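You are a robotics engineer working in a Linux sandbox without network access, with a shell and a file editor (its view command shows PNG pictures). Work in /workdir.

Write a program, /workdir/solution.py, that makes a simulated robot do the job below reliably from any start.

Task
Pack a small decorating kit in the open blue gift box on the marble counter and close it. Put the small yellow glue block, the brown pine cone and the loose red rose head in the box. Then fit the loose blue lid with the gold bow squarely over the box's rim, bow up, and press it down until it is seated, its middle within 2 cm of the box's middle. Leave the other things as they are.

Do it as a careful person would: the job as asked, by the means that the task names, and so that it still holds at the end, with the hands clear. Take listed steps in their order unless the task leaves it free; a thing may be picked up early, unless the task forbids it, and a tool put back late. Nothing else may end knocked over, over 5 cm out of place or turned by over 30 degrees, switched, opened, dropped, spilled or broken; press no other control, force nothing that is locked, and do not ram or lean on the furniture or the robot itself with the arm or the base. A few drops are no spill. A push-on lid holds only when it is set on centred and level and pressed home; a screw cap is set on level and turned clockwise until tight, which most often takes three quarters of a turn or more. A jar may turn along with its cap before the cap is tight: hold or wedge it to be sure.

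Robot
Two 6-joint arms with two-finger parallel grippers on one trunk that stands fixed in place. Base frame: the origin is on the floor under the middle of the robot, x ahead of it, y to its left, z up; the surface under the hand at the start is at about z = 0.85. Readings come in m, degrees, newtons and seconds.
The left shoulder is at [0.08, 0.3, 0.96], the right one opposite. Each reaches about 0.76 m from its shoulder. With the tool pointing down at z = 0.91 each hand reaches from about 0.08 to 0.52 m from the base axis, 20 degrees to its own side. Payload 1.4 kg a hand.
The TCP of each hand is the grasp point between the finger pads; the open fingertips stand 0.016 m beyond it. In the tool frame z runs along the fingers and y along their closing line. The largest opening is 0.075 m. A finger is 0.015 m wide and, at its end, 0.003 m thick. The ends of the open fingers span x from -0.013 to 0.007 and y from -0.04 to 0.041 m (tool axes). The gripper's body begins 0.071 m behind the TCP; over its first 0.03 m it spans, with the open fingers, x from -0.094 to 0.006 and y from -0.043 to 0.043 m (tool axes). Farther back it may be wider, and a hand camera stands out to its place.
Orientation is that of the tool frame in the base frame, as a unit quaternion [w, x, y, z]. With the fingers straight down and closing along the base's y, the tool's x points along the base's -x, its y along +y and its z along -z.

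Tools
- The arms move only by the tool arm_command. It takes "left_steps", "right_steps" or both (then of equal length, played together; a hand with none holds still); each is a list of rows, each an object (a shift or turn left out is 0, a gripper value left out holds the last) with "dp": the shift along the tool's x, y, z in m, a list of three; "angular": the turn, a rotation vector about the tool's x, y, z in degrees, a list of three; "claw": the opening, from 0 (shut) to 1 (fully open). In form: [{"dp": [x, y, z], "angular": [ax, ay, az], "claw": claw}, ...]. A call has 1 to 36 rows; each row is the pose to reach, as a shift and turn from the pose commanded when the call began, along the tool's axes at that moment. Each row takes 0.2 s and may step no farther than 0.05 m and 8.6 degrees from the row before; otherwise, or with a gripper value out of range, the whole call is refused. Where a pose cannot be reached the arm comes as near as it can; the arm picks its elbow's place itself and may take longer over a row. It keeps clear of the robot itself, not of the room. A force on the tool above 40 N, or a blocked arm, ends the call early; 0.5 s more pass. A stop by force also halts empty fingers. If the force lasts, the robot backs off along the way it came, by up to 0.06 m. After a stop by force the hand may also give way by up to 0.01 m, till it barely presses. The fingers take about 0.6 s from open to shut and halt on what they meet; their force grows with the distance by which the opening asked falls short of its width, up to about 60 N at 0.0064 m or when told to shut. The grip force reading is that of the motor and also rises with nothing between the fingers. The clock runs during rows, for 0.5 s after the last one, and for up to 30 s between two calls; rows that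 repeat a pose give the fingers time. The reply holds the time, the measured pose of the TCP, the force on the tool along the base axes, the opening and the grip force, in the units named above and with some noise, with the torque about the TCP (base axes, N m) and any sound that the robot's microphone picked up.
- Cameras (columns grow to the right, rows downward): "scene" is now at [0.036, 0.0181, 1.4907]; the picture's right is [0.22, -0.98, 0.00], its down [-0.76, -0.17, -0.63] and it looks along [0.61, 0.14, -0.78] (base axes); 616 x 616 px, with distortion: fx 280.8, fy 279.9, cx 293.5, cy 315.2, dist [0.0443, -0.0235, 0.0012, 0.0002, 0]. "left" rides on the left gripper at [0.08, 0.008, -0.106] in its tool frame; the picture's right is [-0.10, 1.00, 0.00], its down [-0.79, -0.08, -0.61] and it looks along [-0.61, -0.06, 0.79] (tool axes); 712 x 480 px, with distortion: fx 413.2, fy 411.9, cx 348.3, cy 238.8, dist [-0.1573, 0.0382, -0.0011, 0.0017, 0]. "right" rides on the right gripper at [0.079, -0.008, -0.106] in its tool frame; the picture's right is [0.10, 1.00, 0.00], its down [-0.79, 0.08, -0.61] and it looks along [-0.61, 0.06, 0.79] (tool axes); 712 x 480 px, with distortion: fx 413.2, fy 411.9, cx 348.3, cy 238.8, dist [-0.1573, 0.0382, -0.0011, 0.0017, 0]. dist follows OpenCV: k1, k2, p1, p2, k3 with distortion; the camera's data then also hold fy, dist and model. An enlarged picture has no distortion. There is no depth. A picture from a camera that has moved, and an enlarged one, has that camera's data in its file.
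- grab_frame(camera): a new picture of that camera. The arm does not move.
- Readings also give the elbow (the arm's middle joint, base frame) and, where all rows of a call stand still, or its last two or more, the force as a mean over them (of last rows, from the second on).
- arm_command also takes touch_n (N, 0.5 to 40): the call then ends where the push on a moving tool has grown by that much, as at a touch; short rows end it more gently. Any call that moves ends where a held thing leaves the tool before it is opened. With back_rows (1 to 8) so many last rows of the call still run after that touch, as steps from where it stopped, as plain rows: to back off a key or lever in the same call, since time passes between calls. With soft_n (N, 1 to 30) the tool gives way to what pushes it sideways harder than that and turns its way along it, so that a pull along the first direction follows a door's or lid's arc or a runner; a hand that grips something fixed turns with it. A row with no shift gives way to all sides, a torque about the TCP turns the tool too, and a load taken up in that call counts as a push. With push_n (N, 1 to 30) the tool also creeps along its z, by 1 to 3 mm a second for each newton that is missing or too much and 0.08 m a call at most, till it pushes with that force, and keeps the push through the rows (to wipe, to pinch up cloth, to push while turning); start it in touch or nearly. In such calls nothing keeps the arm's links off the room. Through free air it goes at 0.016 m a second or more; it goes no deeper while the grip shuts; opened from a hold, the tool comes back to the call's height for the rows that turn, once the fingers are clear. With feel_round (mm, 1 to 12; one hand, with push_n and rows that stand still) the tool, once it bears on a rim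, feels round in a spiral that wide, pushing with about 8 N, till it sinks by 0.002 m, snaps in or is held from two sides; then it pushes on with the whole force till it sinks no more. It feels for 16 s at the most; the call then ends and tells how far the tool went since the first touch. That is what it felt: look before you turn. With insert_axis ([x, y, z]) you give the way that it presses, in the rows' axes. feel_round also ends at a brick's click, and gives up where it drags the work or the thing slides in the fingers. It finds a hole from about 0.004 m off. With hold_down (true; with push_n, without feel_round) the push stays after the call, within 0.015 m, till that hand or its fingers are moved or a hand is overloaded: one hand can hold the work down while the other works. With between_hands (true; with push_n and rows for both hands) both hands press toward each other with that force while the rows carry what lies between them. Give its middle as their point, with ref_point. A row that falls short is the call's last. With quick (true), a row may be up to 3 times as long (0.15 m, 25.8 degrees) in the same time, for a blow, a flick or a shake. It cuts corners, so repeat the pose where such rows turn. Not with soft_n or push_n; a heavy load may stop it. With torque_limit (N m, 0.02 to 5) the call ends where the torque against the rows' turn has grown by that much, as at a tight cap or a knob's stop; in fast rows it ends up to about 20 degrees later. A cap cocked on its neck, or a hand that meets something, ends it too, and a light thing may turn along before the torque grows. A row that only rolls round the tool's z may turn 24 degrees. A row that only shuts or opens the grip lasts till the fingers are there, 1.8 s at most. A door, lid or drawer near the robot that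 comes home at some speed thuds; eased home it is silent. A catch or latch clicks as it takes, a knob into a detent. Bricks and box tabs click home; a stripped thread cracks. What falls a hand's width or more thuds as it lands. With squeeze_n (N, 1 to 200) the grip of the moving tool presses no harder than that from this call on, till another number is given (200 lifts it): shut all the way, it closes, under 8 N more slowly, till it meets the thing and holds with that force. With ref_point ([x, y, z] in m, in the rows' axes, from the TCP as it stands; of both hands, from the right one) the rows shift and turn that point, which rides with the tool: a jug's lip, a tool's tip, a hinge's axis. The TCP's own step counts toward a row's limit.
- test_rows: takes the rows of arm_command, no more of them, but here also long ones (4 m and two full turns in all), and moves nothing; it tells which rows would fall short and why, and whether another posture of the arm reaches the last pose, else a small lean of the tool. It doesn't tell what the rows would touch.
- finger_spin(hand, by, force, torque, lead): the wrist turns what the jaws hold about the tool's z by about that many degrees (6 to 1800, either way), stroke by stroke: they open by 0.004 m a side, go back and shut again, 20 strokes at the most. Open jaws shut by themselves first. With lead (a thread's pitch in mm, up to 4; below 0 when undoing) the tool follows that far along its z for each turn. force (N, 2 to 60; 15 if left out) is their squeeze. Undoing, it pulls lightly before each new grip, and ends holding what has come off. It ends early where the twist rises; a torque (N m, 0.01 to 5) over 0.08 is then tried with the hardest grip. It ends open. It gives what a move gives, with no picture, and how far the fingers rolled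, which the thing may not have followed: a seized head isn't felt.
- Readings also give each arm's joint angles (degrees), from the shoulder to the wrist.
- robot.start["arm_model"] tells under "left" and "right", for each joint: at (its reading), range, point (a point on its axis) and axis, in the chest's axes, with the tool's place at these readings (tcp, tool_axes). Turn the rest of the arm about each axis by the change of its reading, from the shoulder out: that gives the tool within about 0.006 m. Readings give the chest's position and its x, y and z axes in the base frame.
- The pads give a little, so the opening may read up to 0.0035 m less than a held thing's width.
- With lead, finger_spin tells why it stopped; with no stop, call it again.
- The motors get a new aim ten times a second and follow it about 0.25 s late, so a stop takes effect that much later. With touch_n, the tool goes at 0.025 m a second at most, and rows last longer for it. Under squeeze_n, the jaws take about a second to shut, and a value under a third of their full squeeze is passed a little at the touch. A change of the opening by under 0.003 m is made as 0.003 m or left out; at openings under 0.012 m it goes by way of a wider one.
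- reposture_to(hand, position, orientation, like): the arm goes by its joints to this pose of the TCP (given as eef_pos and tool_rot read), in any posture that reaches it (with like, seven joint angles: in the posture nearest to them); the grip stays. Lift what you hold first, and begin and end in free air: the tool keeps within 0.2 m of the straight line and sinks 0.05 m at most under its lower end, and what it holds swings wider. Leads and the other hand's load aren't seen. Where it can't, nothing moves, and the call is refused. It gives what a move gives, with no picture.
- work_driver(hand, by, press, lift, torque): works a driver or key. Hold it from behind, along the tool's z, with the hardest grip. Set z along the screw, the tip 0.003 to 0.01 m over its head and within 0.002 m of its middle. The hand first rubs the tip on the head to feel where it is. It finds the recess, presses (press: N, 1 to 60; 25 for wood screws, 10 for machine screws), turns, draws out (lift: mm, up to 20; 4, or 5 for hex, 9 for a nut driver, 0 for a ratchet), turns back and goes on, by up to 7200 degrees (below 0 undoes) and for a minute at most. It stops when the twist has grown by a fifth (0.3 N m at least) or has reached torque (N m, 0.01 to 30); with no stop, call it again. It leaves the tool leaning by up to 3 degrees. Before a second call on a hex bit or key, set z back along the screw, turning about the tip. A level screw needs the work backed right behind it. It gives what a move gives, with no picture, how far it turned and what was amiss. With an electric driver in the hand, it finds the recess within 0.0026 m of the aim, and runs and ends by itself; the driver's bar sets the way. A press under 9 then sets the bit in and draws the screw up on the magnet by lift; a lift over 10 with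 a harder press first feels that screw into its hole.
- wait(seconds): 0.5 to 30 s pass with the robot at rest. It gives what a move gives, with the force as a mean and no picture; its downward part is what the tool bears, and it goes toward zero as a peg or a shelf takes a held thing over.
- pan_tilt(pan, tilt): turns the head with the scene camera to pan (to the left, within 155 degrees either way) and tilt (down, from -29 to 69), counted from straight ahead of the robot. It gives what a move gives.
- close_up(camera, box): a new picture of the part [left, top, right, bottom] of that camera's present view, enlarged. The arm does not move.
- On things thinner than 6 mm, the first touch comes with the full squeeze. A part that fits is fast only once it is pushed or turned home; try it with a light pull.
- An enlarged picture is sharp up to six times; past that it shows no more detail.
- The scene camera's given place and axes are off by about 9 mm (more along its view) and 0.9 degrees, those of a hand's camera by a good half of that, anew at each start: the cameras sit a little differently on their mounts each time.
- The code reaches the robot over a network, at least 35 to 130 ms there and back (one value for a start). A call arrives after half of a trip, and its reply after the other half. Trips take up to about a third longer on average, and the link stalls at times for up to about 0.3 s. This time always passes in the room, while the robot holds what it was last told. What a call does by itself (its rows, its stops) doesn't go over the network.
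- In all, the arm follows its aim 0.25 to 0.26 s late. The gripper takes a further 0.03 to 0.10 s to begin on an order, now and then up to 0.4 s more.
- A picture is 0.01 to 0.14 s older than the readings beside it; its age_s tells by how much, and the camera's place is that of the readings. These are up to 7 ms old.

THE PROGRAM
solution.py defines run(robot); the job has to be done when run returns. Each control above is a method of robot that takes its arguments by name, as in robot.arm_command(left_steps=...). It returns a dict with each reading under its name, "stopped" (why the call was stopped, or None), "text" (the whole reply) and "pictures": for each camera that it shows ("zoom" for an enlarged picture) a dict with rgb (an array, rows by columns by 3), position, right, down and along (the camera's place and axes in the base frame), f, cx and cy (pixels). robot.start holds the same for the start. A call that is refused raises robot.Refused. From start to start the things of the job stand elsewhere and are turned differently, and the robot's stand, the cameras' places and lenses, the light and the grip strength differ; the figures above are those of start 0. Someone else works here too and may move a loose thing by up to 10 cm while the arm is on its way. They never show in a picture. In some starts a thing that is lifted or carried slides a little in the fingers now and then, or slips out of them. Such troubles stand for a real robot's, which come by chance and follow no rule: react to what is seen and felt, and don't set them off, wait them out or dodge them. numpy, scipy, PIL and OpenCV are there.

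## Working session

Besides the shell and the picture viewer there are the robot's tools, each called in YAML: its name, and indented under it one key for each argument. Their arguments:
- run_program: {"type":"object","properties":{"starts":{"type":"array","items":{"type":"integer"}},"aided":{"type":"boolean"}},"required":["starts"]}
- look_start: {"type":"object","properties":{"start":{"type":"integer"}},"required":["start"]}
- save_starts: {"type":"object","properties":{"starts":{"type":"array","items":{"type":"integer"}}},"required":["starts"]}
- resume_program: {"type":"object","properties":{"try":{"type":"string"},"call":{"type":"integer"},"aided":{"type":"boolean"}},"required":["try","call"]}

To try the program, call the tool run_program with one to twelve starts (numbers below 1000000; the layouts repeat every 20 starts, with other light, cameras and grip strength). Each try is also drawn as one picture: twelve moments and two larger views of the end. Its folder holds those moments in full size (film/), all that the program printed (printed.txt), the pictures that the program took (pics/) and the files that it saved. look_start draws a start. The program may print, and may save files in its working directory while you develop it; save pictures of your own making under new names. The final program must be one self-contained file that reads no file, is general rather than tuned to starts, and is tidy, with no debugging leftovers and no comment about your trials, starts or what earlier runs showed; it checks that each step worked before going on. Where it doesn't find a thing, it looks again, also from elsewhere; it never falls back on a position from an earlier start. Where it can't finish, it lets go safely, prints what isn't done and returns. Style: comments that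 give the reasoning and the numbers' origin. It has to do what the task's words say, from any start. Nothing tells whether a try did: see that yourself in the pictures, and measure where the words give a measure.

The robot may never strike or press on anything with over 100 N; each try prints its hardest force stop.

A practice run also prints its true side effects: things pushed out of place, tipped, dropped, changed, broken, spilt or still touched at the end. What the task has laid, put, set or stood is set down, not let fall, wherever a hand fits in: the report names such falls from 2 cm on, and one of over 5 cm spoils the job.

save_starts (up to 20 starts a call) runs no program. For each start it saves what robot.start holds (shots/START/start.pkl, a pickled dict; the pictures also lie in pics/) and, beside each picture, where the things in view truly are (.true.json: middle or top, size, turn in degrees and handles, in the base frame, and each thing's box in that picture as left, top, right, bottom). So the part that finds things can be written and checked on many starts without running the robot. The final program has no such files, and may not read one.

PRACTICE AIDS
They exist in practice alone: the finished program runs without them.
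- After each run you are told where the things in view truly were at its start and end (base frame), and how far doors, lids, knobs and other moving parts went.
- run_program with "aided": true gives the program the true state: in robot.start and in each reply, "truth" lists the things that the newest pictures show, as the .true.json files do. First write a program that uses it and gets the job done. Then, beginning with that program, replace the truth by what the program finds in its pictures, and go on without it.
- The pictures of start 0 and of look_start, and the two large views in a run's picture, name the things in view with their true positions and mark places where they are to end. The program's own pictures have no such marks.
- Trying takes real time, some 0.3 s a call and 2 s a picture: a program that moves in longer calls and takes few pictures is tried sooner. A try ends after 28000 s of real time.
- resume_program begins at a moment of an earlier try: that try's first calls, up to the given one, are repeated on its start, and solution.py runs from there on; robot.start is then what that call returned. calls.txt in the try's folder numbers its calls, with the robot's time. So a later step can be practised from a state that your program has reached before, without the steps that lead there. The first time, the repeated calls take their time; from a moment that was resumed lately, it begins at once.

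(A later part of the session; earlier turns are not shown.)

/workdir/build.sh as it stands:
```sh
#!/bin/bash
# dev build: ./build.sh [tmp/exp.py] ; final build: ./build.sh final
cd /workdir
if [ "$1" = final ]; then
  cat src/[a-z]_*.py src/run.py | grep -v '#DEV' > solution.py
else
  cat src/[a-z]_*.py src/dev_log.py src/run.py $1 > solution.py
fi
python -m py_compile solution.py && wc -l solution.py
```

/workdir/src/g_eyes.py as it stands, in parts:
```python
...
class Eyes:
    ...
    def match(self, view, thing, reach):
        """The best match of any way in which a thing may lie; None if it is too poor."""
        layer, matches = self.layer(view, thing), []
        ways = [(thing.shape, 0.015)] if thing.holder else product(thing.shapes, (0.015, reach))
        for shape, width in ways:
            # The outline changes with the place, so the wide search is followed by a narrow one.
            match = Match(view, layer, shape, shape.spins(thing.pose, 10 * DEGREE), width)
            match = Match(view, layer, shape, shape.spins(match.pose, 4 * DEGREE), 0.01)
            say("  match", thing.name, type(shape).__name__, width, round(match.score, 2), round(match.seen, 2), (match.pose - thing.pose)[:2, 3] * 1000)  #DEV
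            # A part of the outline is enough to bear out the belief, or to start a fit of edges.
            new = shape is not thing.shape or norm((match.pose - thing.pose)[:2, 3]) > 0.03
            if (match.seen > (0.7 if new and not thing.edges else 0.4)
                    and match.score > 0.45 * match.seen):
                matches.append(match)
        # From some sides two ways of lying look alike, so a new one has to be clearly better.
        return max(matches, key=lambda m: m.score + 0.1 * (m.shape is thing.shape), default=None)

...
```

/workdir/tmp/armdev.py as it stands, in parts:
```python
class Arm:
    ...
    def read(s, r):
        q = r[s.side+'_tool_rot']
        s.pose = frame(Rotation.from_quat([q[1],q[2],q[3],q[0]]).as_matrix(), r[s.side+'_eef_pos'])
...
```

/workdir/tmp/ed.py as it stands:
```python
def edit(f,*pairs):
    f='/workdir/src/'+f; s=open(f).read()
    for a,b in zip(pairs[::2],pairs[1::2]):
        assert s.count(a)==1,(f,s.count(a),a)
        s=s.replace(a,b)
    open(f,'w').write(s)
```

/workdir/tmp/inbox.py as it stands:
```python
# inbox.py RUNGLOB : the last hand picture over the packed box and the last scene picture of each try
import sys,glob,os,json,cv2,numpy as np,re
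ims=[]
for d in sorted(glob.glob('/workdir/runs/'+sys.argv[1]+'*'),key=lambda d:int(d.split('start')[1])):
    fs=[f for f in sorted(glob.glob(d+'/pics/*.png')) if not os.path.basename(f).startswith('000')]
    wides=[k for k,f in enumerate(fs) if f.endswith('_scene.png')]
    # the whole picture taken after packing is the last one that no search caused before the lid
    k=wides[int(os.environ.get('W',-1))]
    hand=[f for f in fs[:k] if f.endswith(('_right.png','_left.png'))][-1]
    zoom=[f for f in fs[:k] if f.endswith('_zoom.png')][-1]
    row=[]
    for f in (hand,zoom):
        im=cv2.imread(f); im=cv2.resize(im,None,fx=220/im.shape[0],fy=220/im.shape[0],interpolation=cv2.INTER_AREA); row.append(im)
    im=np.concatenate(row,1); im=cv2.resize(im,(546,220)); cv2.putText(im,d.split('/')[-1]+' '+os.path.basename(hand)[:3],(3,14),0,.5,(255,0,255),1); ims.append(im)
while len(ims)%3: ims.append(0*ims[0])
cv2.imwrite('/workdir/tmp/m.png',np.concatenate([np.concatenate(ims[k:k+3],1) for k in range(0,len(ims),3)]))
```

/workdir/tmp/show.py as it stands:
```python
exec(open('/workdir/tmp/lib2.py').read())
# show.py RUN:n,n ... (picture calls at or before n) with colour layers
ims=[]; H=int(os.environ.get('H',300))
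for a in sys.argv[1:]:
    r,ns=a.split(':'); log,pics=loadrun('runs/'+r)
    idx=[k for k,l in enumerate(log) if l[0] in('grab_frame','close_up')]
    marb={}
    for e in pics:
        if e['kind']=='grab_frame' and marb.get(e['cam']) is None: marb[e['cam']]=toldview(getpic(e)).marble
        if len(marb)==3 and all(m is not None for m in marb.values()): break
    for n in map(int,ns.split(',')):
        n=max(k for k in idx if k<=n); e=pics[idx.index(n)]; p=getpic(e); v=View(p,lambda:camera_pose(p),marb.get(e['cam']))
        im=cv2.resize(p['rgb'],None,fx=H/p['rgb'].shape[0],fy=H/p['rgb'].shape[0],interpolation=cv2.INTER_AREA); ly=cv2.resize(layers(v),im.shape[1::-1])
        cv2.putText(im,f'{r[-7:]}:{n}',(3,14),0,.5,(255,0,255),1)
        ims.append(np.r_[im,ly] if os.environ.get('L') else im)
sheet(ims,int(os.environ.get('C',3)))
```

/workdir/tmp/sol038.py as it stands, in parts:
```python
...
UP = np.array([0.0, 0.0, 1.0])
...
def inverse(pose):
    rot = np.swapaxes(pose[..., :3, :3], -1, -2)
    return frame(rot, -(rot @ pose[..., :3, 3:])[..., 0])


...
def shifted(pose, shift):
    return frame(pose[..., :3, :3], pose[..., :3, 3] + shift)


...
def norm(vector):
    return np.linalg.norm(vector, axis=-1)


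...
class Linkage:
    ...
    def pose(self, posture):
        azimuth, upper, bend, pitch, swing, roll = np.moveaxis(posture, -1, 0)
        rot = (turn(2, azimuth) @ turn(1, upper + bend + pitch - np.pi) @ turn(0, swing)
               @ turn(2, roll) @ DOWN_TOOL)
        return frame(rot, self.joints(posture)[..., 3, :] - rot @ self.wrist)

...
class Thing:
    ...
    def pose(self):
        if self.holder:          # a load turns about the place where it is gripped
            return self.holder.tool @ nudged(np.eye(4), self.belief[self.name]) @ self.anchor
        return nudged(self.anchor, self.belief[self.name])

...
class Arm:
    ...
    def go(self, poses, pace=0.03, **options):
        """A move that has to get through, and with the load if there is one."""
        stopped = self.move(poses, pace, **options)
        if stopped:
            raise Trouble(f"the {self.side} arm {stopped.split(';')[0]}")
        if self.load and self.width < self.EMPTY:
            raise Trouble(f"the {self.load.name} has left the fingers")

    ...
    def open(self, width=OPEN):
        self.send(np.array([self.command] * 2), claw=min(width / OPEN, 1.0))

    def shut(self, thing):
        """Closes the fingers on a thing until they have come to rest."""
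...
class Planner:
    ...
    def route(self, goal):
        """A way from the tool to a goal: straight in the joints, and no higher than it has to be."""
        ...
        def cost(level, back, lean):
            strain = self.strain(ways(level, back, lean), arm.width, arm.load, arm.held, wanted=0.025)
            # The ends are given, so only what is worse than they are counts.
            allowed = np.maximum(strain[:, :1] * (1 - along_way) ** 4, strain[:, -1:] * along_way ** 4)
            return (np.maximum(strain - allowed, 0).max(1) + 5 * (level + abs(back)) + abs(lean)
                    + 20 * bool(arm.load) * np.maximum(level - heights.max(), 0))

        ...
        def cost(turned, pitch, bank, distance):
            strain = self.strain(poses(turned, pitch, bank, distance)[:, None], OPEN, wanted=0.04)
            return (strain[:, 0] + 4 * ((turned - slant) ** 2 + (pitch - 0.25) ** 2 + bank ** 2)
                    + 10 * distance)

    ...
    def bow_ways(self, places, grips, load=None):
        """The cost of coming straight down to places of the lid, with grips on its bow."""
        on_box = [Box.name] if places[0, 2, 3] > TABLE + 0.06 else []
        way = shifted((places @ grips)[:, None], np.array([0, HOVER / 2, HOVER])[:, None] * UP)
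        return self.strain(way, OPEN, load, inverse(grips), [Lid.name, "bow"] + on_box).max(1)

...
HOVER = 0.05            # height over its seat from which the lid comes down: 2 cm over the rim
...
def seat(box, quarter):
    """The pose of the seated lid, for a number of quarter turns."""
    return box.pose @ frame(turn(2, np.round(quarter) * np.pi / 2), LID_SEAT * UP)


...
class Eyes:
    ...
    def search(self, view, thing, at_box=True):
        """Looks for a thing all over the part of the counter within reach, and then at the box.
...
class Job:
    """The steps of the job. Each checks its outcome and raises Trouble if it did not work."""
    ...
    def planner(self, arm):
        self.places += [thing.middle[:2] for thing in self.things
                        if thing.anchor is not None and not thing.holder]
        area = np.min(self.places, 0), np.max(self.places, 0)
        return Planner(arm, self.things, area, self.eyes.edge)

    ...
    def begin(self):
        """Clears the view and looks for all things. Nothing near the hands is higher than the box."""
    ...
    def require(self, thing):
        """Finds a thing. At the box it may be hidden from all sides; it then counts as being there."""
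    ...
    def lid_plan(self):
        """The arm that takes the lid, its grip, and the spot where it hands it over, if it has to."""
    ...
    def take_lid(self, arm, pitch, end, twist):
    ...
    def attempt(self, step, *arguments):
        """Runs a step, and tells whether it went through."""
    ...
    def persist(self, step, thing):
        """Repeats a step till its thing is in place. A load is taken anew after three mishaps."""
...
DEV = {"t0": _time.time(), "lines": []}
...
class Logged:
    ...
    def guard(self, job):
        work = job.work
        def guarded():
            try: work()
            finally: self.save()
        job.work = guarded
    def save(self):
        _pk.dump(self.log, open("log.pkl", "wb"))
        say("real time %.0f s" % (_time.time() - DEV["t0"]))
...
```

View /workdir/tmp/m.png

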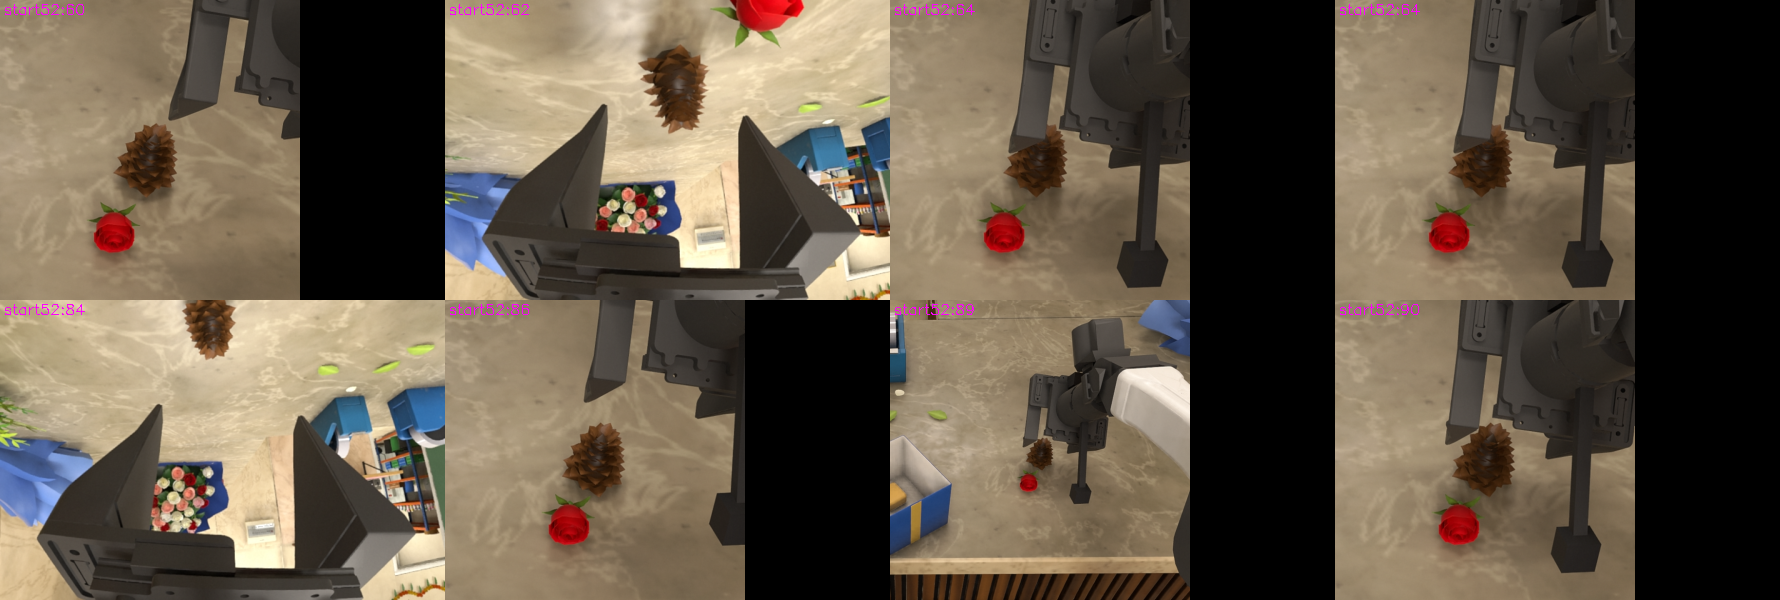

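```bash
cd /workdir && cat > tmp/t52.py <<'E'
import glob,re,sys
rows={}
for f in sorted(glob.glob('/workdir/runs/0[2-9][0-9]*/log.txt')+glob.glob('/workdir/runs/016*/log.txt')):
    cur=None
    for l in open(f):
        m=re.search(r'PICK (\w+ \w+) (\w+) (\w+) cost.* tilt (\d+)',l)
        if m: cur=dict(shape=m[2],tilt=int(m[4]),run=f[14:-8].replace('start',''),out='ok',w=None); continue
        if 'LID plans' in l: cur=None
        if cur is None: continue
        m=re.search(r'  width ([\d.]+)',l)
        if m and cur['w'] is None: cur['w']=float(m[1]); rows.setdefault(cur['shape'],[]).append(cur)
        m=re.search(r'LOST .*\[(.*)\]',l)
        if m and cur['w']: cur['out']='L%d'%(float(m[1].split()[2])-850)
        if 'missed' in l: cur['out']='miss'
for s,r in rows.items():
    if s=='Rose': continue
    print(s,len(r),' '.join('%.0f/%d%s'%(c['w'],c['tilt'],'' if c['out']=='ok' else ':'+c['out']+'('+c['run']+')') for c in sorted(r,key=lambda c:c['w'])))
E
python3 tmp/t52.py; grep "^\[ \(2[0-9]\|6[0-9]\|7[0-1]\)" runs/038_start57/log.txt | grep -v "gift box\| lid\|rose\|0.11 .*0.0 0.0" | cut -c1-130 | head -64;  H=300 C=4 python3 tmp/show.py 038_start57:23,25,63,65
```

```text
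Glue 49 40/1 40/27 40/27 40/36 40/23 40/27 40/36 40/36 40/27 40/24 40/27:L67(032_27) 40/27 40/27:L70(033_27) 40/27 40/36 40/27 40/35 40/26 40/28 40/40 40/36 40/27 40/27 40/27 40/27 40/27 40/36 40/27 40/26 40/27 40/35 40/1 40/22 40/27 40/36 40/27 40/36 40/26 40/36 40/37 40/27:L96(020_7) 40/27 40/36 40/27 40/30 40/37 40/27 40/29 40/35
Cone 52 0/21:miss(032_31) 18/39:L62(038_52) 31/37:L56(038_52) 33/44 33/47 35/42:L90(020_32) 35/46 35/38:L53(016_32) 36/31 36/22:L108(016_7) 36/31 36/20:L134(016_7) 36/41 36/28:L45(033_45) 36/45 36/22 36/24 36/28 36/19:L88(016_7) 36/23:L76(016_7) 36/31 37/27:L149(033_46) 37/34 37/22 37/41:L120(032_28) 37/36 38/26 38/24 38/41:L107(032_28) 38/34 38/28 38/12 38/20 38/33 38/22 38/15 38/10 38/36 39/21 39/10 39/29 39/19 39/24:L122(038_53) 39/18 39/18 40/18 40/36 40/21 40/27 41/22 41/19 41/18:L132(020_36)
LyingCone 13 19/39:L40(032_22) 26/53:L33(033_46) 33/38 34/28:L102(020_36) 35/16:L36(038_53) 35/25 36/37:L28(032_22) 37/36 37/22 37/54 38/28 40/38 41/36
GlueOnEdge 1 41/13
[ 21 sz] PICK glue block Glue right cost 1.0 6.9 width 72 tilt 39
[ 24 sz]   match pine cone Cone 0.015 0.9 1.0 [0.  1.3]
[ 24 sz]   match pine cone Cone 0.11 0.9 1.0 [0.  1.3]
[ 24 sz]   match pine cone LyingCone 0.015 0.83 1.0 [ 6.1 -0.8]
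[ 24 sz]   match pine cone LyingCone 0.11 0.83 1.0 [ 6.1 -0.8]
[ 24 sz]   saw pine cone [ 660.7 -168.8  850. ] -10.0 moved [0.  0.6 0. ] miss [0.5 0.  0. ]
[ 24 sz]   match pine cone Cone 0.015 0.79 1.0 [3.7 0.8]
[ 24 sz]   match pine cone Cone 0.11 0.79 1.0 [3.7 0.8]
[ 24 sz]   match pine cone LyingCone 0.015 0.67 1.0 [7.7 1.8]
[ 24 sz]   match pine cone LyingCone 0.11 0.67 1.0 [7.7 1.8]
[ 24 sz]   saw pine cone [ 661.3 -169.8  850. ] -10.0 moved [0.6 0.3 0. ] miss [-0.6 -0.7  0. ]
[ 25 sz]   match glue block Glue 0.015 0.29 0.31 [-0.  0.]
[ 25 sz]   match glue block Glue 0.11 0.29 0.31 [-0.  0.]
[ 25 sz]   match glue block GlueOnEdge 0.015 0.35 0.4 [-8.5 12.7]
[ 25 sz]   match glue block GlueOnEdge 0.11 0.35 0.4 [-8.5 12.7]
[ 25 sz]   match glue block Glue 0.015 0.0 0.0 [0. 0.]
[ 25 sz]   match glue block GlueOnEdge 0.015 0.0 0.0 [0. 0.]
[ 25 sz] MISHAP the glue block is not seen where it was
[ 28 sz]   match glue block Glue 0.015 0.91 1.0 [-0.  0.]
[ 28 sz]   match glue block Glue 0.11 0.91 1.0 [-0.  0.]
[ 28 sz]   match glue block GlueOnEdge 0.015 0.79 1.0 [-7.1  3.4]
[ 28 sz]   match glue block GlueOnEdge 0.11 0.79 1.0 [-7.1  3.4]
[ 28 sz]   saw glue block [ 509.1 -198.7  850. ] -38.8 moved [-0.  0.  0.] miss [ 0.  -0.   0.2]
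[ 28 sz] PICK glue block Glue right cost 0.9 7.2 width 74 tilt 37
[ 61 sz]   match pine cone Cone 0.015 0.89 1.0 [-0.  0.]
[ 61 sz]   match pine cone Cone 0.11 0.89 1.0 [-0.  0.]
[ 61 sz]   match pine cone LyingCone 0.015 0.8 1.0 [ 4.1 -0.5]
[ 61 sz]   match pine cone LyingCone 0.11 0.8 1.0 [ 4.1 -0.5]
[ 61 sz]   saw pine cone [ 661.3 -171.3  850. ] -10.0 moved [0. 0. 0.] miss [ 0. -0.  0.]
[ 61 sz] PICK pine cone Cone right cost 1.9 17.6 width 74 tilt 54
[ 65 sz]   match pine cone Cone 0.015 0.88 1.0 [-0.  0.]
[ 65 sz]   match pine cone Cone 0.11 0.88 1.0 [-0.  0.]
[ 65 sz]   match pine cone LyingCone 0.015 0.8 1.0 [ 4.1 -0.5]
[ 65 sz]   match pine cone LyingCone 0.11 0.8 1.0 [ 4.1 -0.5]
[ 65 sz]   saw pine cone [ 661.1 -171.1  850. ] -10.0 moved [-0.  0.  0.] miss [ 0. -0.  0.]
[ 65 sz]   match pine cone Cone 0.015 0.36 0.44 [0.9 4.1]
[ 65 sz]   match pine cone Cone 0.11 0.36 0.44 [0.9 4.1]
[ 65 sz]   match pine cone LyingCone 0.015 0.46 0.72 [29.  24.6]
[ 65 sz]   match pine cone LyingCone 0.11 0.57 0.8 [32.7 27. ]
[ 65 sz]   SHAPE LyingCone
[ 65 sz]   saw pine cone [ 694.1 -143.9  850. ] 38.0 moved [32.9 27.2  0. ] miss [-0. -0.  0.]
[ 65 sz] MISHAP the pine cone has moved
[ 67 sz]   match pine cone Cone 0.015 0.0 0.0 [0. 0.]
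[ 67 sz]   match pine cone Cone 0.11 0.87 1.0 [-31.8 -27.9]
[ 67 sz]   match pine cone LyingCone 0.015 0.0 0.0 [0. 0.]
[ 67 sz]   match pine cone LyingCone 0.11 0.81 1.0 [-28.4 -28.4]
[ 67 sz]   MOVED pine cone [-28.4 -28.4   0. ] [-21.6 -13.6   6. ]
[ 67 sz]   saw pine cone [ 665.6 -172.3  850. ] -10.0 moved [-28.4 -28.4   0. ] miss [-0.  0.  0.]
[ 67 sz] PICK pine cone LyingCone right cost 4.0 13.2 width 59 tilt 36
[ 71 sz]   match pine cone Cone 0.015 0.87 1.0 [-5.5  0.7]
[ 71 sz]   match pine cone Cone 0.11 0.87 1.0 [-5.5  0.7]
[ 71 sz]   match pine cone LyingCone 0.015 0.81 1.0 [-0.  0.]
[ 71 sz]   match pine cone LyingCone 0.11 0.81 1.0 [-0.  0.]
[ 71 sz]   saw pine cone [ 664.9 -172.1  850. ] -10.0 moved [-0.  0.  0.] miss [ 0.  0. -0.]
[ 71 sz]   match pine cone Cone 0.015 0.86 0.97 [-7.7  0.9]
[ 71 sz]   match pine cone Cone 0.11 0.86 0.97 [-7.7  0.9]
[ 71 sz]   match pine cone LyingCone 0.015 0.74 0.99 [-1.5  1.7]
[ 71 sz]   match pine cone LyingCone 0.11 0.74 0.99 [-1.5  1.7]
[ 71 sz]   SHAPE Cone
[ 71 sz]   saw pine cone [ 657.2 -171.2  850. ] -10.0 moved [-7.7  0.9  0. ] miss [0. 0. 0.]
```

View /workdir/tmp/m.png

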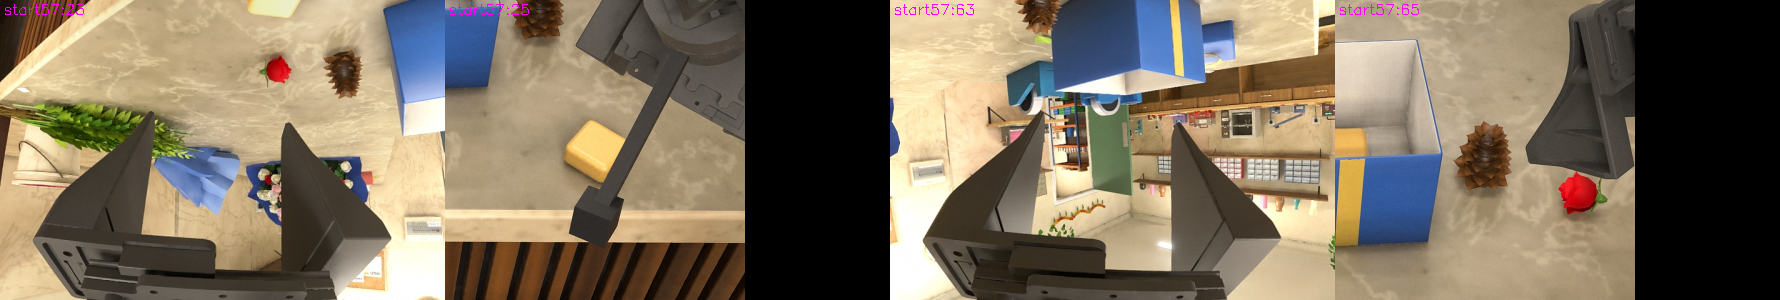

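```bash
cd /workdir && cat > tmp/t53.py <<'E'
import glob,re,sys
for f in sorted(glob.glob('/workdir/runs/'+sys.argv[1]+'*/log.txt')):
    L=open(f).read().split('\n')
    for k,l in enumerate(L):
        if 'SHAPE' in l:
            m=[re.search(r'match \w+ \w+ (\w+) ([\d.]+) (-?[\d.]+) ([\d.]+) \[(.*)\]',x) for x in L[k-4:k]]
            if not all(m): continue
            best={}
            for x in m:
                if float(x[3])>best.get(x[1],(-9,))[0]: best[x[1]]=(float(x[3]),float(x[4]))
            t=next((re.search(r'\], -?[\d.]+, (\d+)',x)[1] for x in L[k:k+14] if 'TRUE' in x and ('pine' in x if 'Cone' in l else 'glue' in x)),'?')
            print(f[14:-8].replace('start',''),l[:8],'->',l.split()[-1],' '.join('%s %.2f/%.2f'%(a,*b) for a,b in best.items()),'true tilt',t)
E
python3 tmp/t53.py '03[238]'; sed -n '/^class Match/,/^class Fit/p' src/d_vis.py
```

```text
032_22 [ 57 sz] -> GlueOnEdge Glue 0.41/1.00 GlueOnEdge 0.45/1.00 true tilt ?
032_22 [ 64 sz] -> LyingCone Cone 0.56/0.68 LyingCone 0.68/0.89 true tilt 0
032_22 [109 sz] -> Cone Cone 0.85/1.00 LyingCone 0.71/1.00 true tilt 0
032_37 [ 54 sz] -> LyingCone Cone 0.40/0.47 LyingCone 0.55/0.77 true tilt 0
033_42 [ 25 sz] -> GlueOnEdge Glue 0.34/0.74 GlueOnEdge 0.49/0.98 true tilt 0
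033_42 [ 31 sz] -> Glue Glue 0.90/1.00 GlueOnEdge 0.74/1.00 true tilt 0
033_46 [ 72 sz] -> LyingCone Cone 0.48/1.00 LyingCone 0.73/1.00 true tilt ?
033_47 [ 46 sz] -> GlueOnEdge Glue 0.17/0.19 GlueOnEdge 0.54/1.00 true tilt 0
038_51 [ 42 sz] -> GlueOnEdge Glue 0.44/1.00 GlueOnEdge 0.53/1.00 true tilt ?
038_51 [ 42 sz] -> Glue Glue 0.71/1.00 GlueOnEdge 0.51/1.00 true tilt ?
038_53 [ 81 sz] -> LyingCone Cone 0.66/1.00 LyingCone 0.85/1.00 true tilt ?
038_57 [ 65 sz] -> LyingCone Cone 0.36/0.44 LyingCone 0.57/0.80 true tilt ?
038_57 [ 71 sz] -> Cone Cone 0.86/0.97 LyingCone 0.74/0.99 true tilt ?
038_58 [ 24 sz] -> LyingCone Cone 0.51/0.66 LyingCone 0.64/0.77 true tilt ?
038_58 [ 59 sz] -> Cone Cone 0.87/1.00 LyingCone 0.73/1.00 true tilt ?
038_59 [ 28 sz] -> LyingCone Cone 0.61/0.97 LyingCone 0.71/0.96 true tilt ?
038_59 [ 58 sz] -> Cone Cone 0.84/1.00 LyingCone 0.74/1.00 true tilt ?
class Match:
    """The best match of a shape in any of some poses, each slid by up to `reach` metres.

    `score` is the mean of the colour's layer within the outline, less the colour that spills into
    a band round it; `seen` is the share of the outline that is not hidden.
    """

    def __init__(self, view, layer, shape, poses, reach):
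        self.score, self.seen, self.shape, self.pose = 0.0, 0.0, shape, poses[len(poses) // 2]
        middles = carry(poses, [shape.high / 2 * UP])[:, 0]
        centre = view.project(middles[0])
        # The picture is resampled so that the thing spans 48 cells.
        cell = max(abs(view.project(carry(poses, shape.hull)) - centre).max(), 1) / 24
        slide = int(min(reach * view.focal[0] / norm(middles[0] - view.pose[:3, 3]) / cell, 150)) + 1
        steps = np.arange(-32 - slide, 33 + slide) * cell
        grid = centre + vectors(steps, steps[:, None])
        window = view.sample(layer, grid)
        if window.max() < 0.5:
            return
        # What can't be told counts as the colour where it lies between cells that have it.
        closed = cv2.morphologyEx(window.clip(0), cv2.MORPH_CLOSE, np.ones((15, 15)))
        window = np.dstack([window + closed * (1 - abs(window)), window.clip(0)])
        for pose, middle in zip(poses, middles):
            inside, origin = np.zeros((65, 65), np.uint8), view.project(middle)
            for value, pieces in zip((1, 0), shape.patches(view.eye_in(pose))):
                for piece in pieces:
                    cells = (view.project(carry(pose, piece)) - origin) / cell + 32
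                    cv2.fillConvexPoly(inside, cv2.convexHull(np.int32(16 * cells)), value, 8, 4)
            band = cv2.dilate(inside, np.ones((9, 9))) - inside
            kernel = np.dstack([inside / max(inside.sum(), 1), band / -max(float(band.sum()), 1)])
            scores = cv2.matchTemplate(window, np.float32(kernel), cv2.TM_CCORR)
            _, score, _, (u, v) = cv2.minMaxLoc(scores)
            if score > self.score:
                covered = view.sample(view.hidden, grid[v:v + 65, u:u + 65][inside > 0], 1.0)
                self.score, self.seen, self.pixel = score, 1 - covered.mean(), grid[v + 32, u + 32]
                self.pose = shifted(pose, view.onto_ray(middle, self.pixel))


def match_edges(view, thing, pose, reach):
    """Looks up to `reach` pixels to either side of each model edge for the end of the blue.

    Gives the model points that found it, the pixels where, the normals, and how many were in view.
    """
    rows = thing.edges(view.eye_in(pose))
    rows = rows[view.sample(view.hidden, view.project(carry(pose, rows[:, :3])), 1.0) < 0.1]
    points, thin = rows[:, :3], ~rows[:, 6:].any(1)
    if not len(rows):
        return points, None, None, 0
    pixels, ahead, inward = (view.project(carry(pose, points + 0.001 * step))
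                             for step in (0, rows[:, 3:6], rows[:, 6:]))
    tangents = (ahead - pixels) / (norm(ahead - pixels)[:, None] + 1e-9)
    normals = tangents[:, ::-1] * [1, -1]
    normals[np.sum(normals * (inward - pixels), 1) < 0] *= -1
    steps = np.arange(-reach - 4.5, reach + 4.6, 0.5)
    track = pixels[:, None] + steps[:, None] * normals[:, None]
    cool = sum(view.sample(view.cool, track + side * tangents[:, None], np.nan)
               for side in (-1.5, 0, 1.5)) / 3
    # A thin rim is a ridge over 4 pixels to either side, any other edge a step over 1.
    ridge = cool[:, 8:-8] - (cool[:, :-16] + cool[:, 16:]) / 2
    answer = np.nan_to_num(np.where(thin[:, None], ridge, cool[:, 10:-6] - cool[:, 6:-10]))
    answer[view.sample(view.hidden, track[:, 8:-8], 1.0) > 0.1] = 0
    steps = steps[8:-8]
    best = np.argmax((answer * (1 - 0.4 * (steps / reach) ** 2))[:, 1:-1], 1) + 1
    before, peak, after = (answer[np.arange(len(best)), best + k] for k in (-1, 0, 1))
    good = (peak > 8) & (peak >= np.maximum(before, after))       # 8 levels: above the grain
    offset = steps[best] + 0.25 * (before - after) / np.minimum(before - 2 * peak + after, -1e-6)
    found = pixels + offset[:, None] * normals
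    return points[good], found[good], normals[good], len(points)


class Fit:
```

```bash
cd /workdir && python3 - <<'E'
exec(open('/workdir/tmp/ed.py').read())
edit('g_eyes.py','''            new = shape is not thing.shape or norm((match.pose - thing.pose)[:2, 3]) > 0.03
            if (match.seen > (0.7 if new and not thing.edges else 0.4)
                    and match.score > 0.45 * match.seen):
                matches.append(match)
''','''            # A new place needs most of it, and a new way of lying a good match of nearly all.
            far = not thing.edges and norm((match.pose - thing.pose)[:2, 3]) > 0.03
            seen, share = (0.9, 0.6) if shape is not thing.shape else (0.7 if far else 0.4, 0.45)
            if match.seen > seen and match.score > share * match.seen:
                matches.append(match)
''')
E
cat > tmp/lid_test.py <<'E'
def run(robot):
    robot = Logged(robot); job = Job(robot); DEV["log"].guard(job)
    def work():
        job.begin()
        for item in job.items: item.packed = True
        lid, box = job.lid, job.box
        job.require(lid); job.require(box)
        arm, grip, spot = job.lid_plan(); job.take_lid(arm, *grip)
        seats = np.array([seat(box, quarter) for quarter in range(4)])
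        quarter = job.planner(arm).bow_ways(seats, inverse(arm.held), lid).argmin()
        way = job.planner(arm).route(shifted(seat(box, quarter), HOVER * UP) @ inverse(arm.held))
        off = norm(((way @ arm.held)[:, :3, 3] - box.pose[:3, 3])[:, :2])
        want = [0.10, 0.08, 0.06, 0.045, 0.12][int(robot.start["right_eef_pos"][0] * 1e4 + robot.start["left_eef_pos"][2] * 1e4) % 5]
        k = abs(off - want).argmin()
        arm.go(way[:k + 1]); print("let go at", off[k].round(3), "foot", lid.pose[2, 3].round(3))
        arm.open(); arm.shut(lid)
        job.attempt(job.recover, False)
        job.persist(job.close, lid)
    job.attempt(work); job.attempt(job.park, *job.arms); print("closed", job.lid.packed); robot.save()
E
./build.sh tmp/lid_test.py
```

```text
2001 solution.py
```

run_program:
  starts: [10,11,14,16,18,19]
  aided: true

```text
start 10: the program ran to its end; ended at 161 s after 94 calls; force stops 0; side effects: none; picture: runs/039_start10/film.png
truly, at the start (base frame, m): glue block middle [0.423, -0.195, 0.861], turned -144.0 degrees; gift box middle [0.502, -0.032, 0.898], turned 140.0 degrees; pine cone middle [0.534, -0.184, 0.878], turned 37.0 degrees; rose head middle [0.479, -0.261, 0.867], turned -89.0 degrees; box lid middle [0.583, 0.167, 0.876], turned -78.0 degrees; fern bunch middle [0.57, -0.582, 0.894], turned -90.0 degrees; fallen leaf middle [0.689, 0.057, 0.852], turned -90.0 degrees; fallen leaf middle [0.741, -0.059, 0.852], turned 60.0 degrees; fallen leaf middle [0.74, 0.035, 0.852], turned -40.0 degrees
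truly, at the end (base frame, m): glue block middle [0.423, -0.195, 0.861], turned -144.0 degrees; gift box middle [0.514, -0.034, 0.899], turned 139.0 degrees; pine cone middle [0.534, -0.184, 0.878], turned 37.0 degrees; rose head middle [0.479, -0.261, 0.867], turned -89.0 degrees; box lid middle [0.514, -0.034, 0.947], turned -41.0 degrees; rose petal middle [0.416, -0.613, 0.851], turned 110.0 degrees; fern bunch middle [0.57, -0.582, 0.894], turned -90.0 degrees; dye pail middle [0.529, -0.737, 0.925], turned -90.0 degrees; rose petal middle [0.672, 0.453, 0.852], turned -100.0 degrees; bouquet in orange paper middle [0.126, -0.862, 1.093], turned -90.0 degrees
truly, parts that move: blue tape dispenser roll turns from 0 (shut) to 360 (open) degrees: -0 at the start, -0 to -0 on the way, -0 at the end; blue small tape dispenser roll turns from 0 (shut) to 360 (open) degrees: -0 at the start, -0 to -0 on the way, -0 at the end
let go at 0.11 foot 0.97
closed True

start 11: the program ran to its end; ended at 135 s after 81 calls; force stops 0; side effects: none; picture: runs/039_start11/film.png
truly, at the start (base frame, m): glue block middle [0.402, -0.074, 0.861], turned -170.0 degrees; gift box middle [0.446, 0.133, 0.898], turned 4.0 degrees; pine cone middle [0.502, -0.086, 0.878], turned -104.0 degrees; rose head middle [0.539, -0.183, 0.867], turned -168.0 degrees; box lid middle [0.425, 0.312, 0.876], turned 87.0 degrees; fern bunch middle [0.52, -0.532, 0.894], turned -90.0 degrees; fallen leaf middle [0.639, 0.107, 0.852], turned -90.0 degrees; fallen leaf middle [0.691, -0.009, 0.852], turned 60.0 degrees; fallen leaf middle [0.69, 0.085, 0.852], turned -40.0 degrees
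truly, at the end (base frame, m): glue block middle [0.402, -0.074, 0.861], turned -170.0 degrees; gift box middle [0.454, 0.127, 0.899], turned 4.0 degrees; pine cone middle [0.502, -0.086, 0.878], turned -104.0 degrees; rose head middle [0.539, -0.183, 0.867], turned -168.0 degrees; box lid middle [0.455, 0.127, 0.947], turned -176.0 degrees; rose petal middle [0.366, -0.563, 0.851], turned 110.0 degrees; fern bunch middle [0.52, -0.532, 0.894], turned -90.0 degrees; dye pail middle [0.479, -0.687, 0.925], turned -90.0 degrees; rose petal middle [0.622, 0.503, 0.852], turned -100.0 degrees
truly, parts that move: blue tape dispenser roll turns from 0 (shut) to 360 (open) degrees: -0 at the start, -0 to -0 on the way, -0 at the end
let go at 0.125 foot 0.976
closed True

start 14: the program ran to its end; ended at 147 s after 86 calls; force stops 0; side effects: none; picture: runs/039_start14/film.png
truly, at the start (base frame, m): glue block middle [0.432, -0.177, 0.861], turned 156.0 degrees; gift box middle [0.558, -0.079, 0.898], turned 89.0 degrees; pine cone middle [0.546, -0.192, 0.878], turned 19.0 degrees; rose head middle [0.587, -0.261, 0.867], turned 99.0 degrees; box lid middle [0.477, 0.195, 0.876], turned 36.0 degrees; fern bunch middle [0.57, -0.632, 0.894], turned -90.0 degrees; fallen leaf middle [0.741, -0.109, 0.852], turned 60.0 degrees; fallen leaf middle [0.689, 0.007, 0.852], turned -90.0 degrees; fallen leaf middle [0.74, -0.015, 0.852], turned -40.0 degrees
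truly, at the end (base frame, m): glue block middle [0.432, -0.177, 0.861], turned 156.0 degrees; gift box middle [0.606, -0.026, 0.899], turned 89.0 degrees; pine cone middle [0.546, -0.192, 0.878], turned 19.0 degrees; rose head middle [0.587, -0.261, 0.867], turned 99.0 degrees; box lid middle [0.605, -0.026, 0.947], turned -1.0 degrees; rose petal middle [0.416, -0.663, 0.851], turned 110.0 degrees; fern bunch middle [0.57, -0.632, 0.894], turned -90.0 degrees; dye pail middle [0.529, -0.787, 0.925], turned -90.0 degrees; rose petal middle [0.672, 0.403, 0.852], turned -100.0 degrees
truly, parts that move: blue tape dispenser roll turns from 0 (shut) to 360 (open) degrees: -0 at the start, -0 to -0 on the way, -0 at the end; blue small tape dispenser roll turns from 0 (shut) to 360 (open) degrees: -0 at the start, -0 to -0 on the way, -0 at the end
let go at 0.055 foot 0.967
closed True

start 16: the program ran to its end; ended at 143 s after 82 calls; force stops 0; side effects: none; picture: runs/039_start16/film.png
truly, at the start (base frame, m): glue block middle [0.554, -0.111, 0.861], turned -78.0 degrees; gift box middle [0.51, 0.019, 0.898], turned 179.0 degrees; pine cone middle [0.493, -0.182, 0.878], turned 147.0 degrees; rose head middle [0.61, -0.17, 0.867], turned -80.0 degrees; box lid middle [0.541, 0.351, 0.876], turned -179.0 degrees; fern bunch middle [0.57, -0.532, 0.894], turned -90.0 degrees; fallen leaf middle [0.689, 0.107, 0.852], turned -90.0 degrees; fallen leaf middle [0.74, 0.085, 0.852], turned -40.0 degrees; dye pail middle [0.529, -0.687, 0.925], turned -90.0 degrees; fallen leaf middle [0.741, -0.009, 0.852], turned 60.0 degrees
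truly, at the end (base frame, m): glue block middle [0.554, -0.111, 0.861], turned -78.0 degrees; gift box middle [0.522, 0.013, 0.899], turned 179.0 degrees; pine cone middle [0.493, -0.182, 0.878], turned 147.0 degrees; rose head middle [0.61, -0.17, 0.867], turned -80.0 degrees; box lid middle [0.522, 0.014, 0.947], turned 179.0 degrees; rose petal middle [0.416, -0.563, 0.851], turned 110.0 degrees; fern bunch middle [0.57, -0.532, 0.894], turned -90.0 degrees; dye pail middle [0.529, -0.687, 0.925], turned -90.0 degrees; bouquet in orange paper middle [0.126, -0.812, 1.093], turned -90.0 degrees; rose petal middle [0.672, 0.503, 0.852], turned -100.0 degrees
truly, parts that move: blue tape dispenser roll turns from 0 (shut) to 360 (open) degrees: -0 at the start, -0 to -0 on the way, -0 at the end; blue small tape dispenser roll turns from 0 (shut) to 360 (open) degrees: -0 at the start, -0 to -0 on the way, -0 at the end
let go at 0.108 foot 0.972
closed True

start 18: the program ran to its end; ended at 141 s after 80 calls; force stops 0; side effects: none; picture: runs/039_start18/film.png
truly, at the start (base frame, m): glue block middle [0.502, -0.232, 0.861], turned 32.0 degrees; gift box middle [0.479, -0.058, 0.898], turned 37.0 degrees; pine cone middle [0.652, -0.208, 0.878], turned -37.0 degrees; rose head middle [0.606, -0.301, 0.867], turned 131.0 degrees; box lid middle [0.482, 0.217, 0.876], turned 163.0 degrees; fern bunch middle [0.57, -0.632, 0.894], turned -90.0 degrees; fallen leaf middle [0.741, -0.109, 0.852], turned 60.0 degrees; fallen leaf middle [0.689, 0.007, 0.852], turned -90.0 degrees; fallen leaf middle [0.74, -0.015, 0.852], turned -40.0 degrees
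truly, at the end (base frame, m): glue block middle [0.502, -0.232, 0.861], turned 32.0 degrees; gift box middle [0.489, -0.06, 0.899], turned 37.0 degrees; pine cone middle [0.652, -0.208, 0.878], turned -37.0 degrees; rose head middle [0.606, -0.301, 0.867], turned 131.0 degrees; box lid middle [0.488, -0.06, 0.947], turned 128.0 degrees; rose petal middle [0.416, -0.663, 0.851], turned 110.0 degrees; fern bunch middle [0.57, -0.632, 0.894], turned -90.0 degrees; dye pail middle [0.529, -0.787, 0.925], turned -90.0 degrees; rose petal middle [0.672, 0.403, 0.852], turned -100.0 degrees
truly, parts that move: blue tape dispenser roll turns from 0 (shut) to 360 (open) degrees: -0 at the start, -0 to -0 on the way, -0 at the end; blue small tape dispenser roll turns from 0 (shut) to 360 (open) degrees: -0 at the start, -0 to -0 on the way, -0 at the end
let go at 0.112 foot 0.97
closed True

start 19: the program ran to its end; ended at 51 s after 25 calls; force stops 0; side effects: none; picture: runs/039_start19/film.png
truly, at the start (base frame, m): glue block middle [0.453, -0.252, 0.861], turned 127.0 degrees; gift box middle [0.562, -0.037, 0.898], turned 23.0 degrees; pine cone middle [0.649, -0.171, 0.878], turned -87.0 degrees; rose head middle [0.585, -0.25, 0.867], turned 25.0 degrees; box lid middle [0.498, 0.21, 0.876], turned 5.0 degrees; fern bunch middle [0.57, -0.582, 0.894], turned -90.0 degrees; fallen leaf middle [0.689, 0.057, 0.852], turned -90.0 degrees; fallen leaf middle [0.741, -0.059, 0.852], turned 60.0 degrees; fallen leaf middle [0.74, 0.035, 0.852], turned -40.0 degrees
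truly, at the end (base frame, m): glue block middle [0.453, -0.252, 0.861], turned 127.0 degrees; gift box middle [0.562, -0.037, 0.898], turned 23.0 degrees; pine cone middle [0.649, -0.171, 0.878], turned -87.0 degrees; rose head middle [0.585, -0.25, 0.867], turned 25.0 degrees; box lid middle [0.567, 0.229, 0.876], turned 5.0 degrees; rose petal middle [0.416, -0.613, 0.851], turned 110.0 degrees; fern bunch middle [0.57, -0.582, 0.894], turned -90.0 degrees; dye pail middle [0.529, -0.737, 0.925], turned -90.0 degrees; rose petal middle [0.672, 0.453, 0.852], turned -100.0 degrees
truly, parts that move: blue tape dispenser roll turns from 0 (shut) to 360 (open) degrees: -0 at the start, -0 to -0 on the way, -0 at the end
Mishap: the lid is not seen where it was.
closed False
```

```bash
cd /workdir; for s in 10 11 14 16 18; do echo "== $s"; sed -n '/LOST/,$p' runs/039_start$s/log.txt | grep "LOST\|TRUE lid\|saw lid\|search\|plans\|width\|MISHAP" | head -7 | sed 's/np.float64//g' | cut -c1-190; done
```

```text
== 10
[ 43 sz] LOST lid [555.4  67.9 984.7]
[ 49 s]   search lid [(0.38, [548.0, 66.0]), (0.33, [561.0, 65.0]), (0.12, [509.0, 17.0])]
[ 54 sz]   search lid [(0.46, [548.0, 67.0]), (0.42, [561.0, 60.0]), (0.15, [589.0, 10.0])]
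[ 55 sz]   search lid [(0.48, [548.0, 62.0]), (0.42, [554.0, 54.0]), (0.16, [589.0, 11.0])]
[ 56 sz]   search lid [(0.03, [562.0, 59.0]), (0.02, [705.0, 74.0]), (0.02, [519.0, 36.0])]
[ 58 l]   search lid [(0.55, [524.0, 90.0]), (0.35, [559.0, 61.0]), (0.27, [508.0, 97.0])]
[ 58 l]   saw lid [562.7  63.  902.1] 50.0 moved [  3.5   2.4 -14.1] miss [-0.1  0.   0.1 -0.  -0.  -0. ]
== 11
[ 40 sz] LOST lid [456.6 247.4 990.5]
[ 46 s]   search lid [(0.62, [446.0, 233.0]), (0.42, [428.0, 229.0]), (0.16, [489.0, 182.0])]
[ 47 sz]   saw lid [454.5 240.5 909.9] 34.8 moved [  8.6   7.6 -16.5] miss [-0.4 -0.1  0.1 -0.   0.   0. ]
[ 48 sz] LID plans [((0.3), 'left', array([18.1,  0. , -0.1]), False), ((1863.2), 'right', array([62.7,  0.4, 43. ]), False)]
[ 52 sz]   saw lid [454.6 240.9 909.7] 34.8 moved [ 0.2  0.1 -0.4] miss [-0.2 -0.   0.  -0.  -0.  -0. ]
[ 52 sz]   saw lid [456.5 241.8 907. ] 34.8 moved [ 1.9  0.9 -2.7] miss [-0.1  0.2  0.5 -1.1 -0.5  0.2]
[ 52 sz]     TRUE lid ([0.451, 0.267, 0.928], 138.0, 37, [0.848, 1.007]) est-true [  5.  -16.3  -9.2]
== 14
[ 41 sz] LOST lid [571.8  16.  983.4]
[ 47 s]   search lid [(0.38, [515.0, 53.0]), (0.36, [562.0, 62.0]), (0.27, [594.0, 70.0])]
[ 49 sz]   saw lid [555.8  57.8 900.5] 111.9 moved [-5.7 -3.9  6.8] miss [ 0.2  0.  -0.   0.   0.   0. ]
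[ 50 sz] LID plans [((10.9), 'left', array([63. ,  0.1,  0. ]), False), ((1.8), 'right', array([54. , -0.2, -1.3]), False)]
[ 55 sz]   saw lid [555.5  57.7 901.3] 111.8 moved [-0.3 -0.   0.4] miss [ 0.8 -0.  -0.  -0.  -0.1  0. ]
[ 55 sz]   saw lid [555.1  57.7 901.4] 111.8 moved [-0.4  0.   0.1] miss [ 0.  -0.   0.   0.1 -0.1  0.2]
[ 55 sz]     TRUE lid ([0.545, 0.07, 0.918], 21.0, 45, [0.85, 0.986]) est-true [ 6.2 -2.5 -6.2]
== 16
[ 39 sz] LOST lid [554.  123.3 987.1]
[ 45 s]   search lid [(0.56, [490.0, 127.0]), (0.45, [528.0, 127.0]), (0.23, [504.0, 104.0])]
[ 47 sz]   saw lid [531.9 127.  902.7] 82.8 moved [  3.6   0.2 -13.4] miss [-0.3 -0.   0.1 -0.  -0.  -0. ]
[ 48 sz] LID plans [((1.1), 'left', array([42. ,  0.1, -0. ]), False), ((674.4), 'right', array([63. ,  0.2, 28.1]), False)]
[ 52 sz]   saw lid [532.2 127.1 902.6] 82.8 moved [ 0.3  0.1 -0.4] miss [-0.2 -0.   0.1 -0.1 -0.1 -0.1]
[ 52 sz]   saw lid [532.6 126.9 901.8] 82.8 moved [ 0.4 -0.2 -0.8] miss [-0.3  0.1  0.1  0.1  0.   0.1]
[ 52 sz]     TRUE lid ([0.534, 0.142, 0.918], 173.0, 45, [0.85, 0.986]) est-true [-0.1 -4.7 -5.9]
== 18
[ 39 sz] LOST lid [523.5  48.2 984.7]
[ 45 s]   search lid [(0.52, [516.0, 43.0]), (0.38, [467.0, 37.0]), (0.15, [527.0, -47.0])]
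[ 46 sz]   saw lid [517.2  41.9 902.4] 62.3 moved [ 1.2 -1.  -1.6] miss [-0.  0.  0. -0.  0. -0.]
[ 47 sz] LID plans [((1.2), 'left', array([37.7, -0.4,  0.1]), False), ((455.8), 'right', array([63. , -0.2, 43. ]), False)]
[ 51 sz]   saw lid [517.5  42.  902.2] 62.3 moved [ 0.4  0.1 -0.5] miss [-0.3 -0.3 -0.2 -0.1  0.  -0.1]
[ 51 sz]   saw lid [517.6  41.9 901.8] 62.3 moved [ 0.1 -0.1 -0.4] miss [-0.2  0.2  0.1  0.1  0.1 -0.1]
[ 51 sz]     TRUE lid ([0.531, 0.054, 0.918], 152.0, 45, [0.85, 0.986]) est-true [-8.6 -2.7 -5.8]
```

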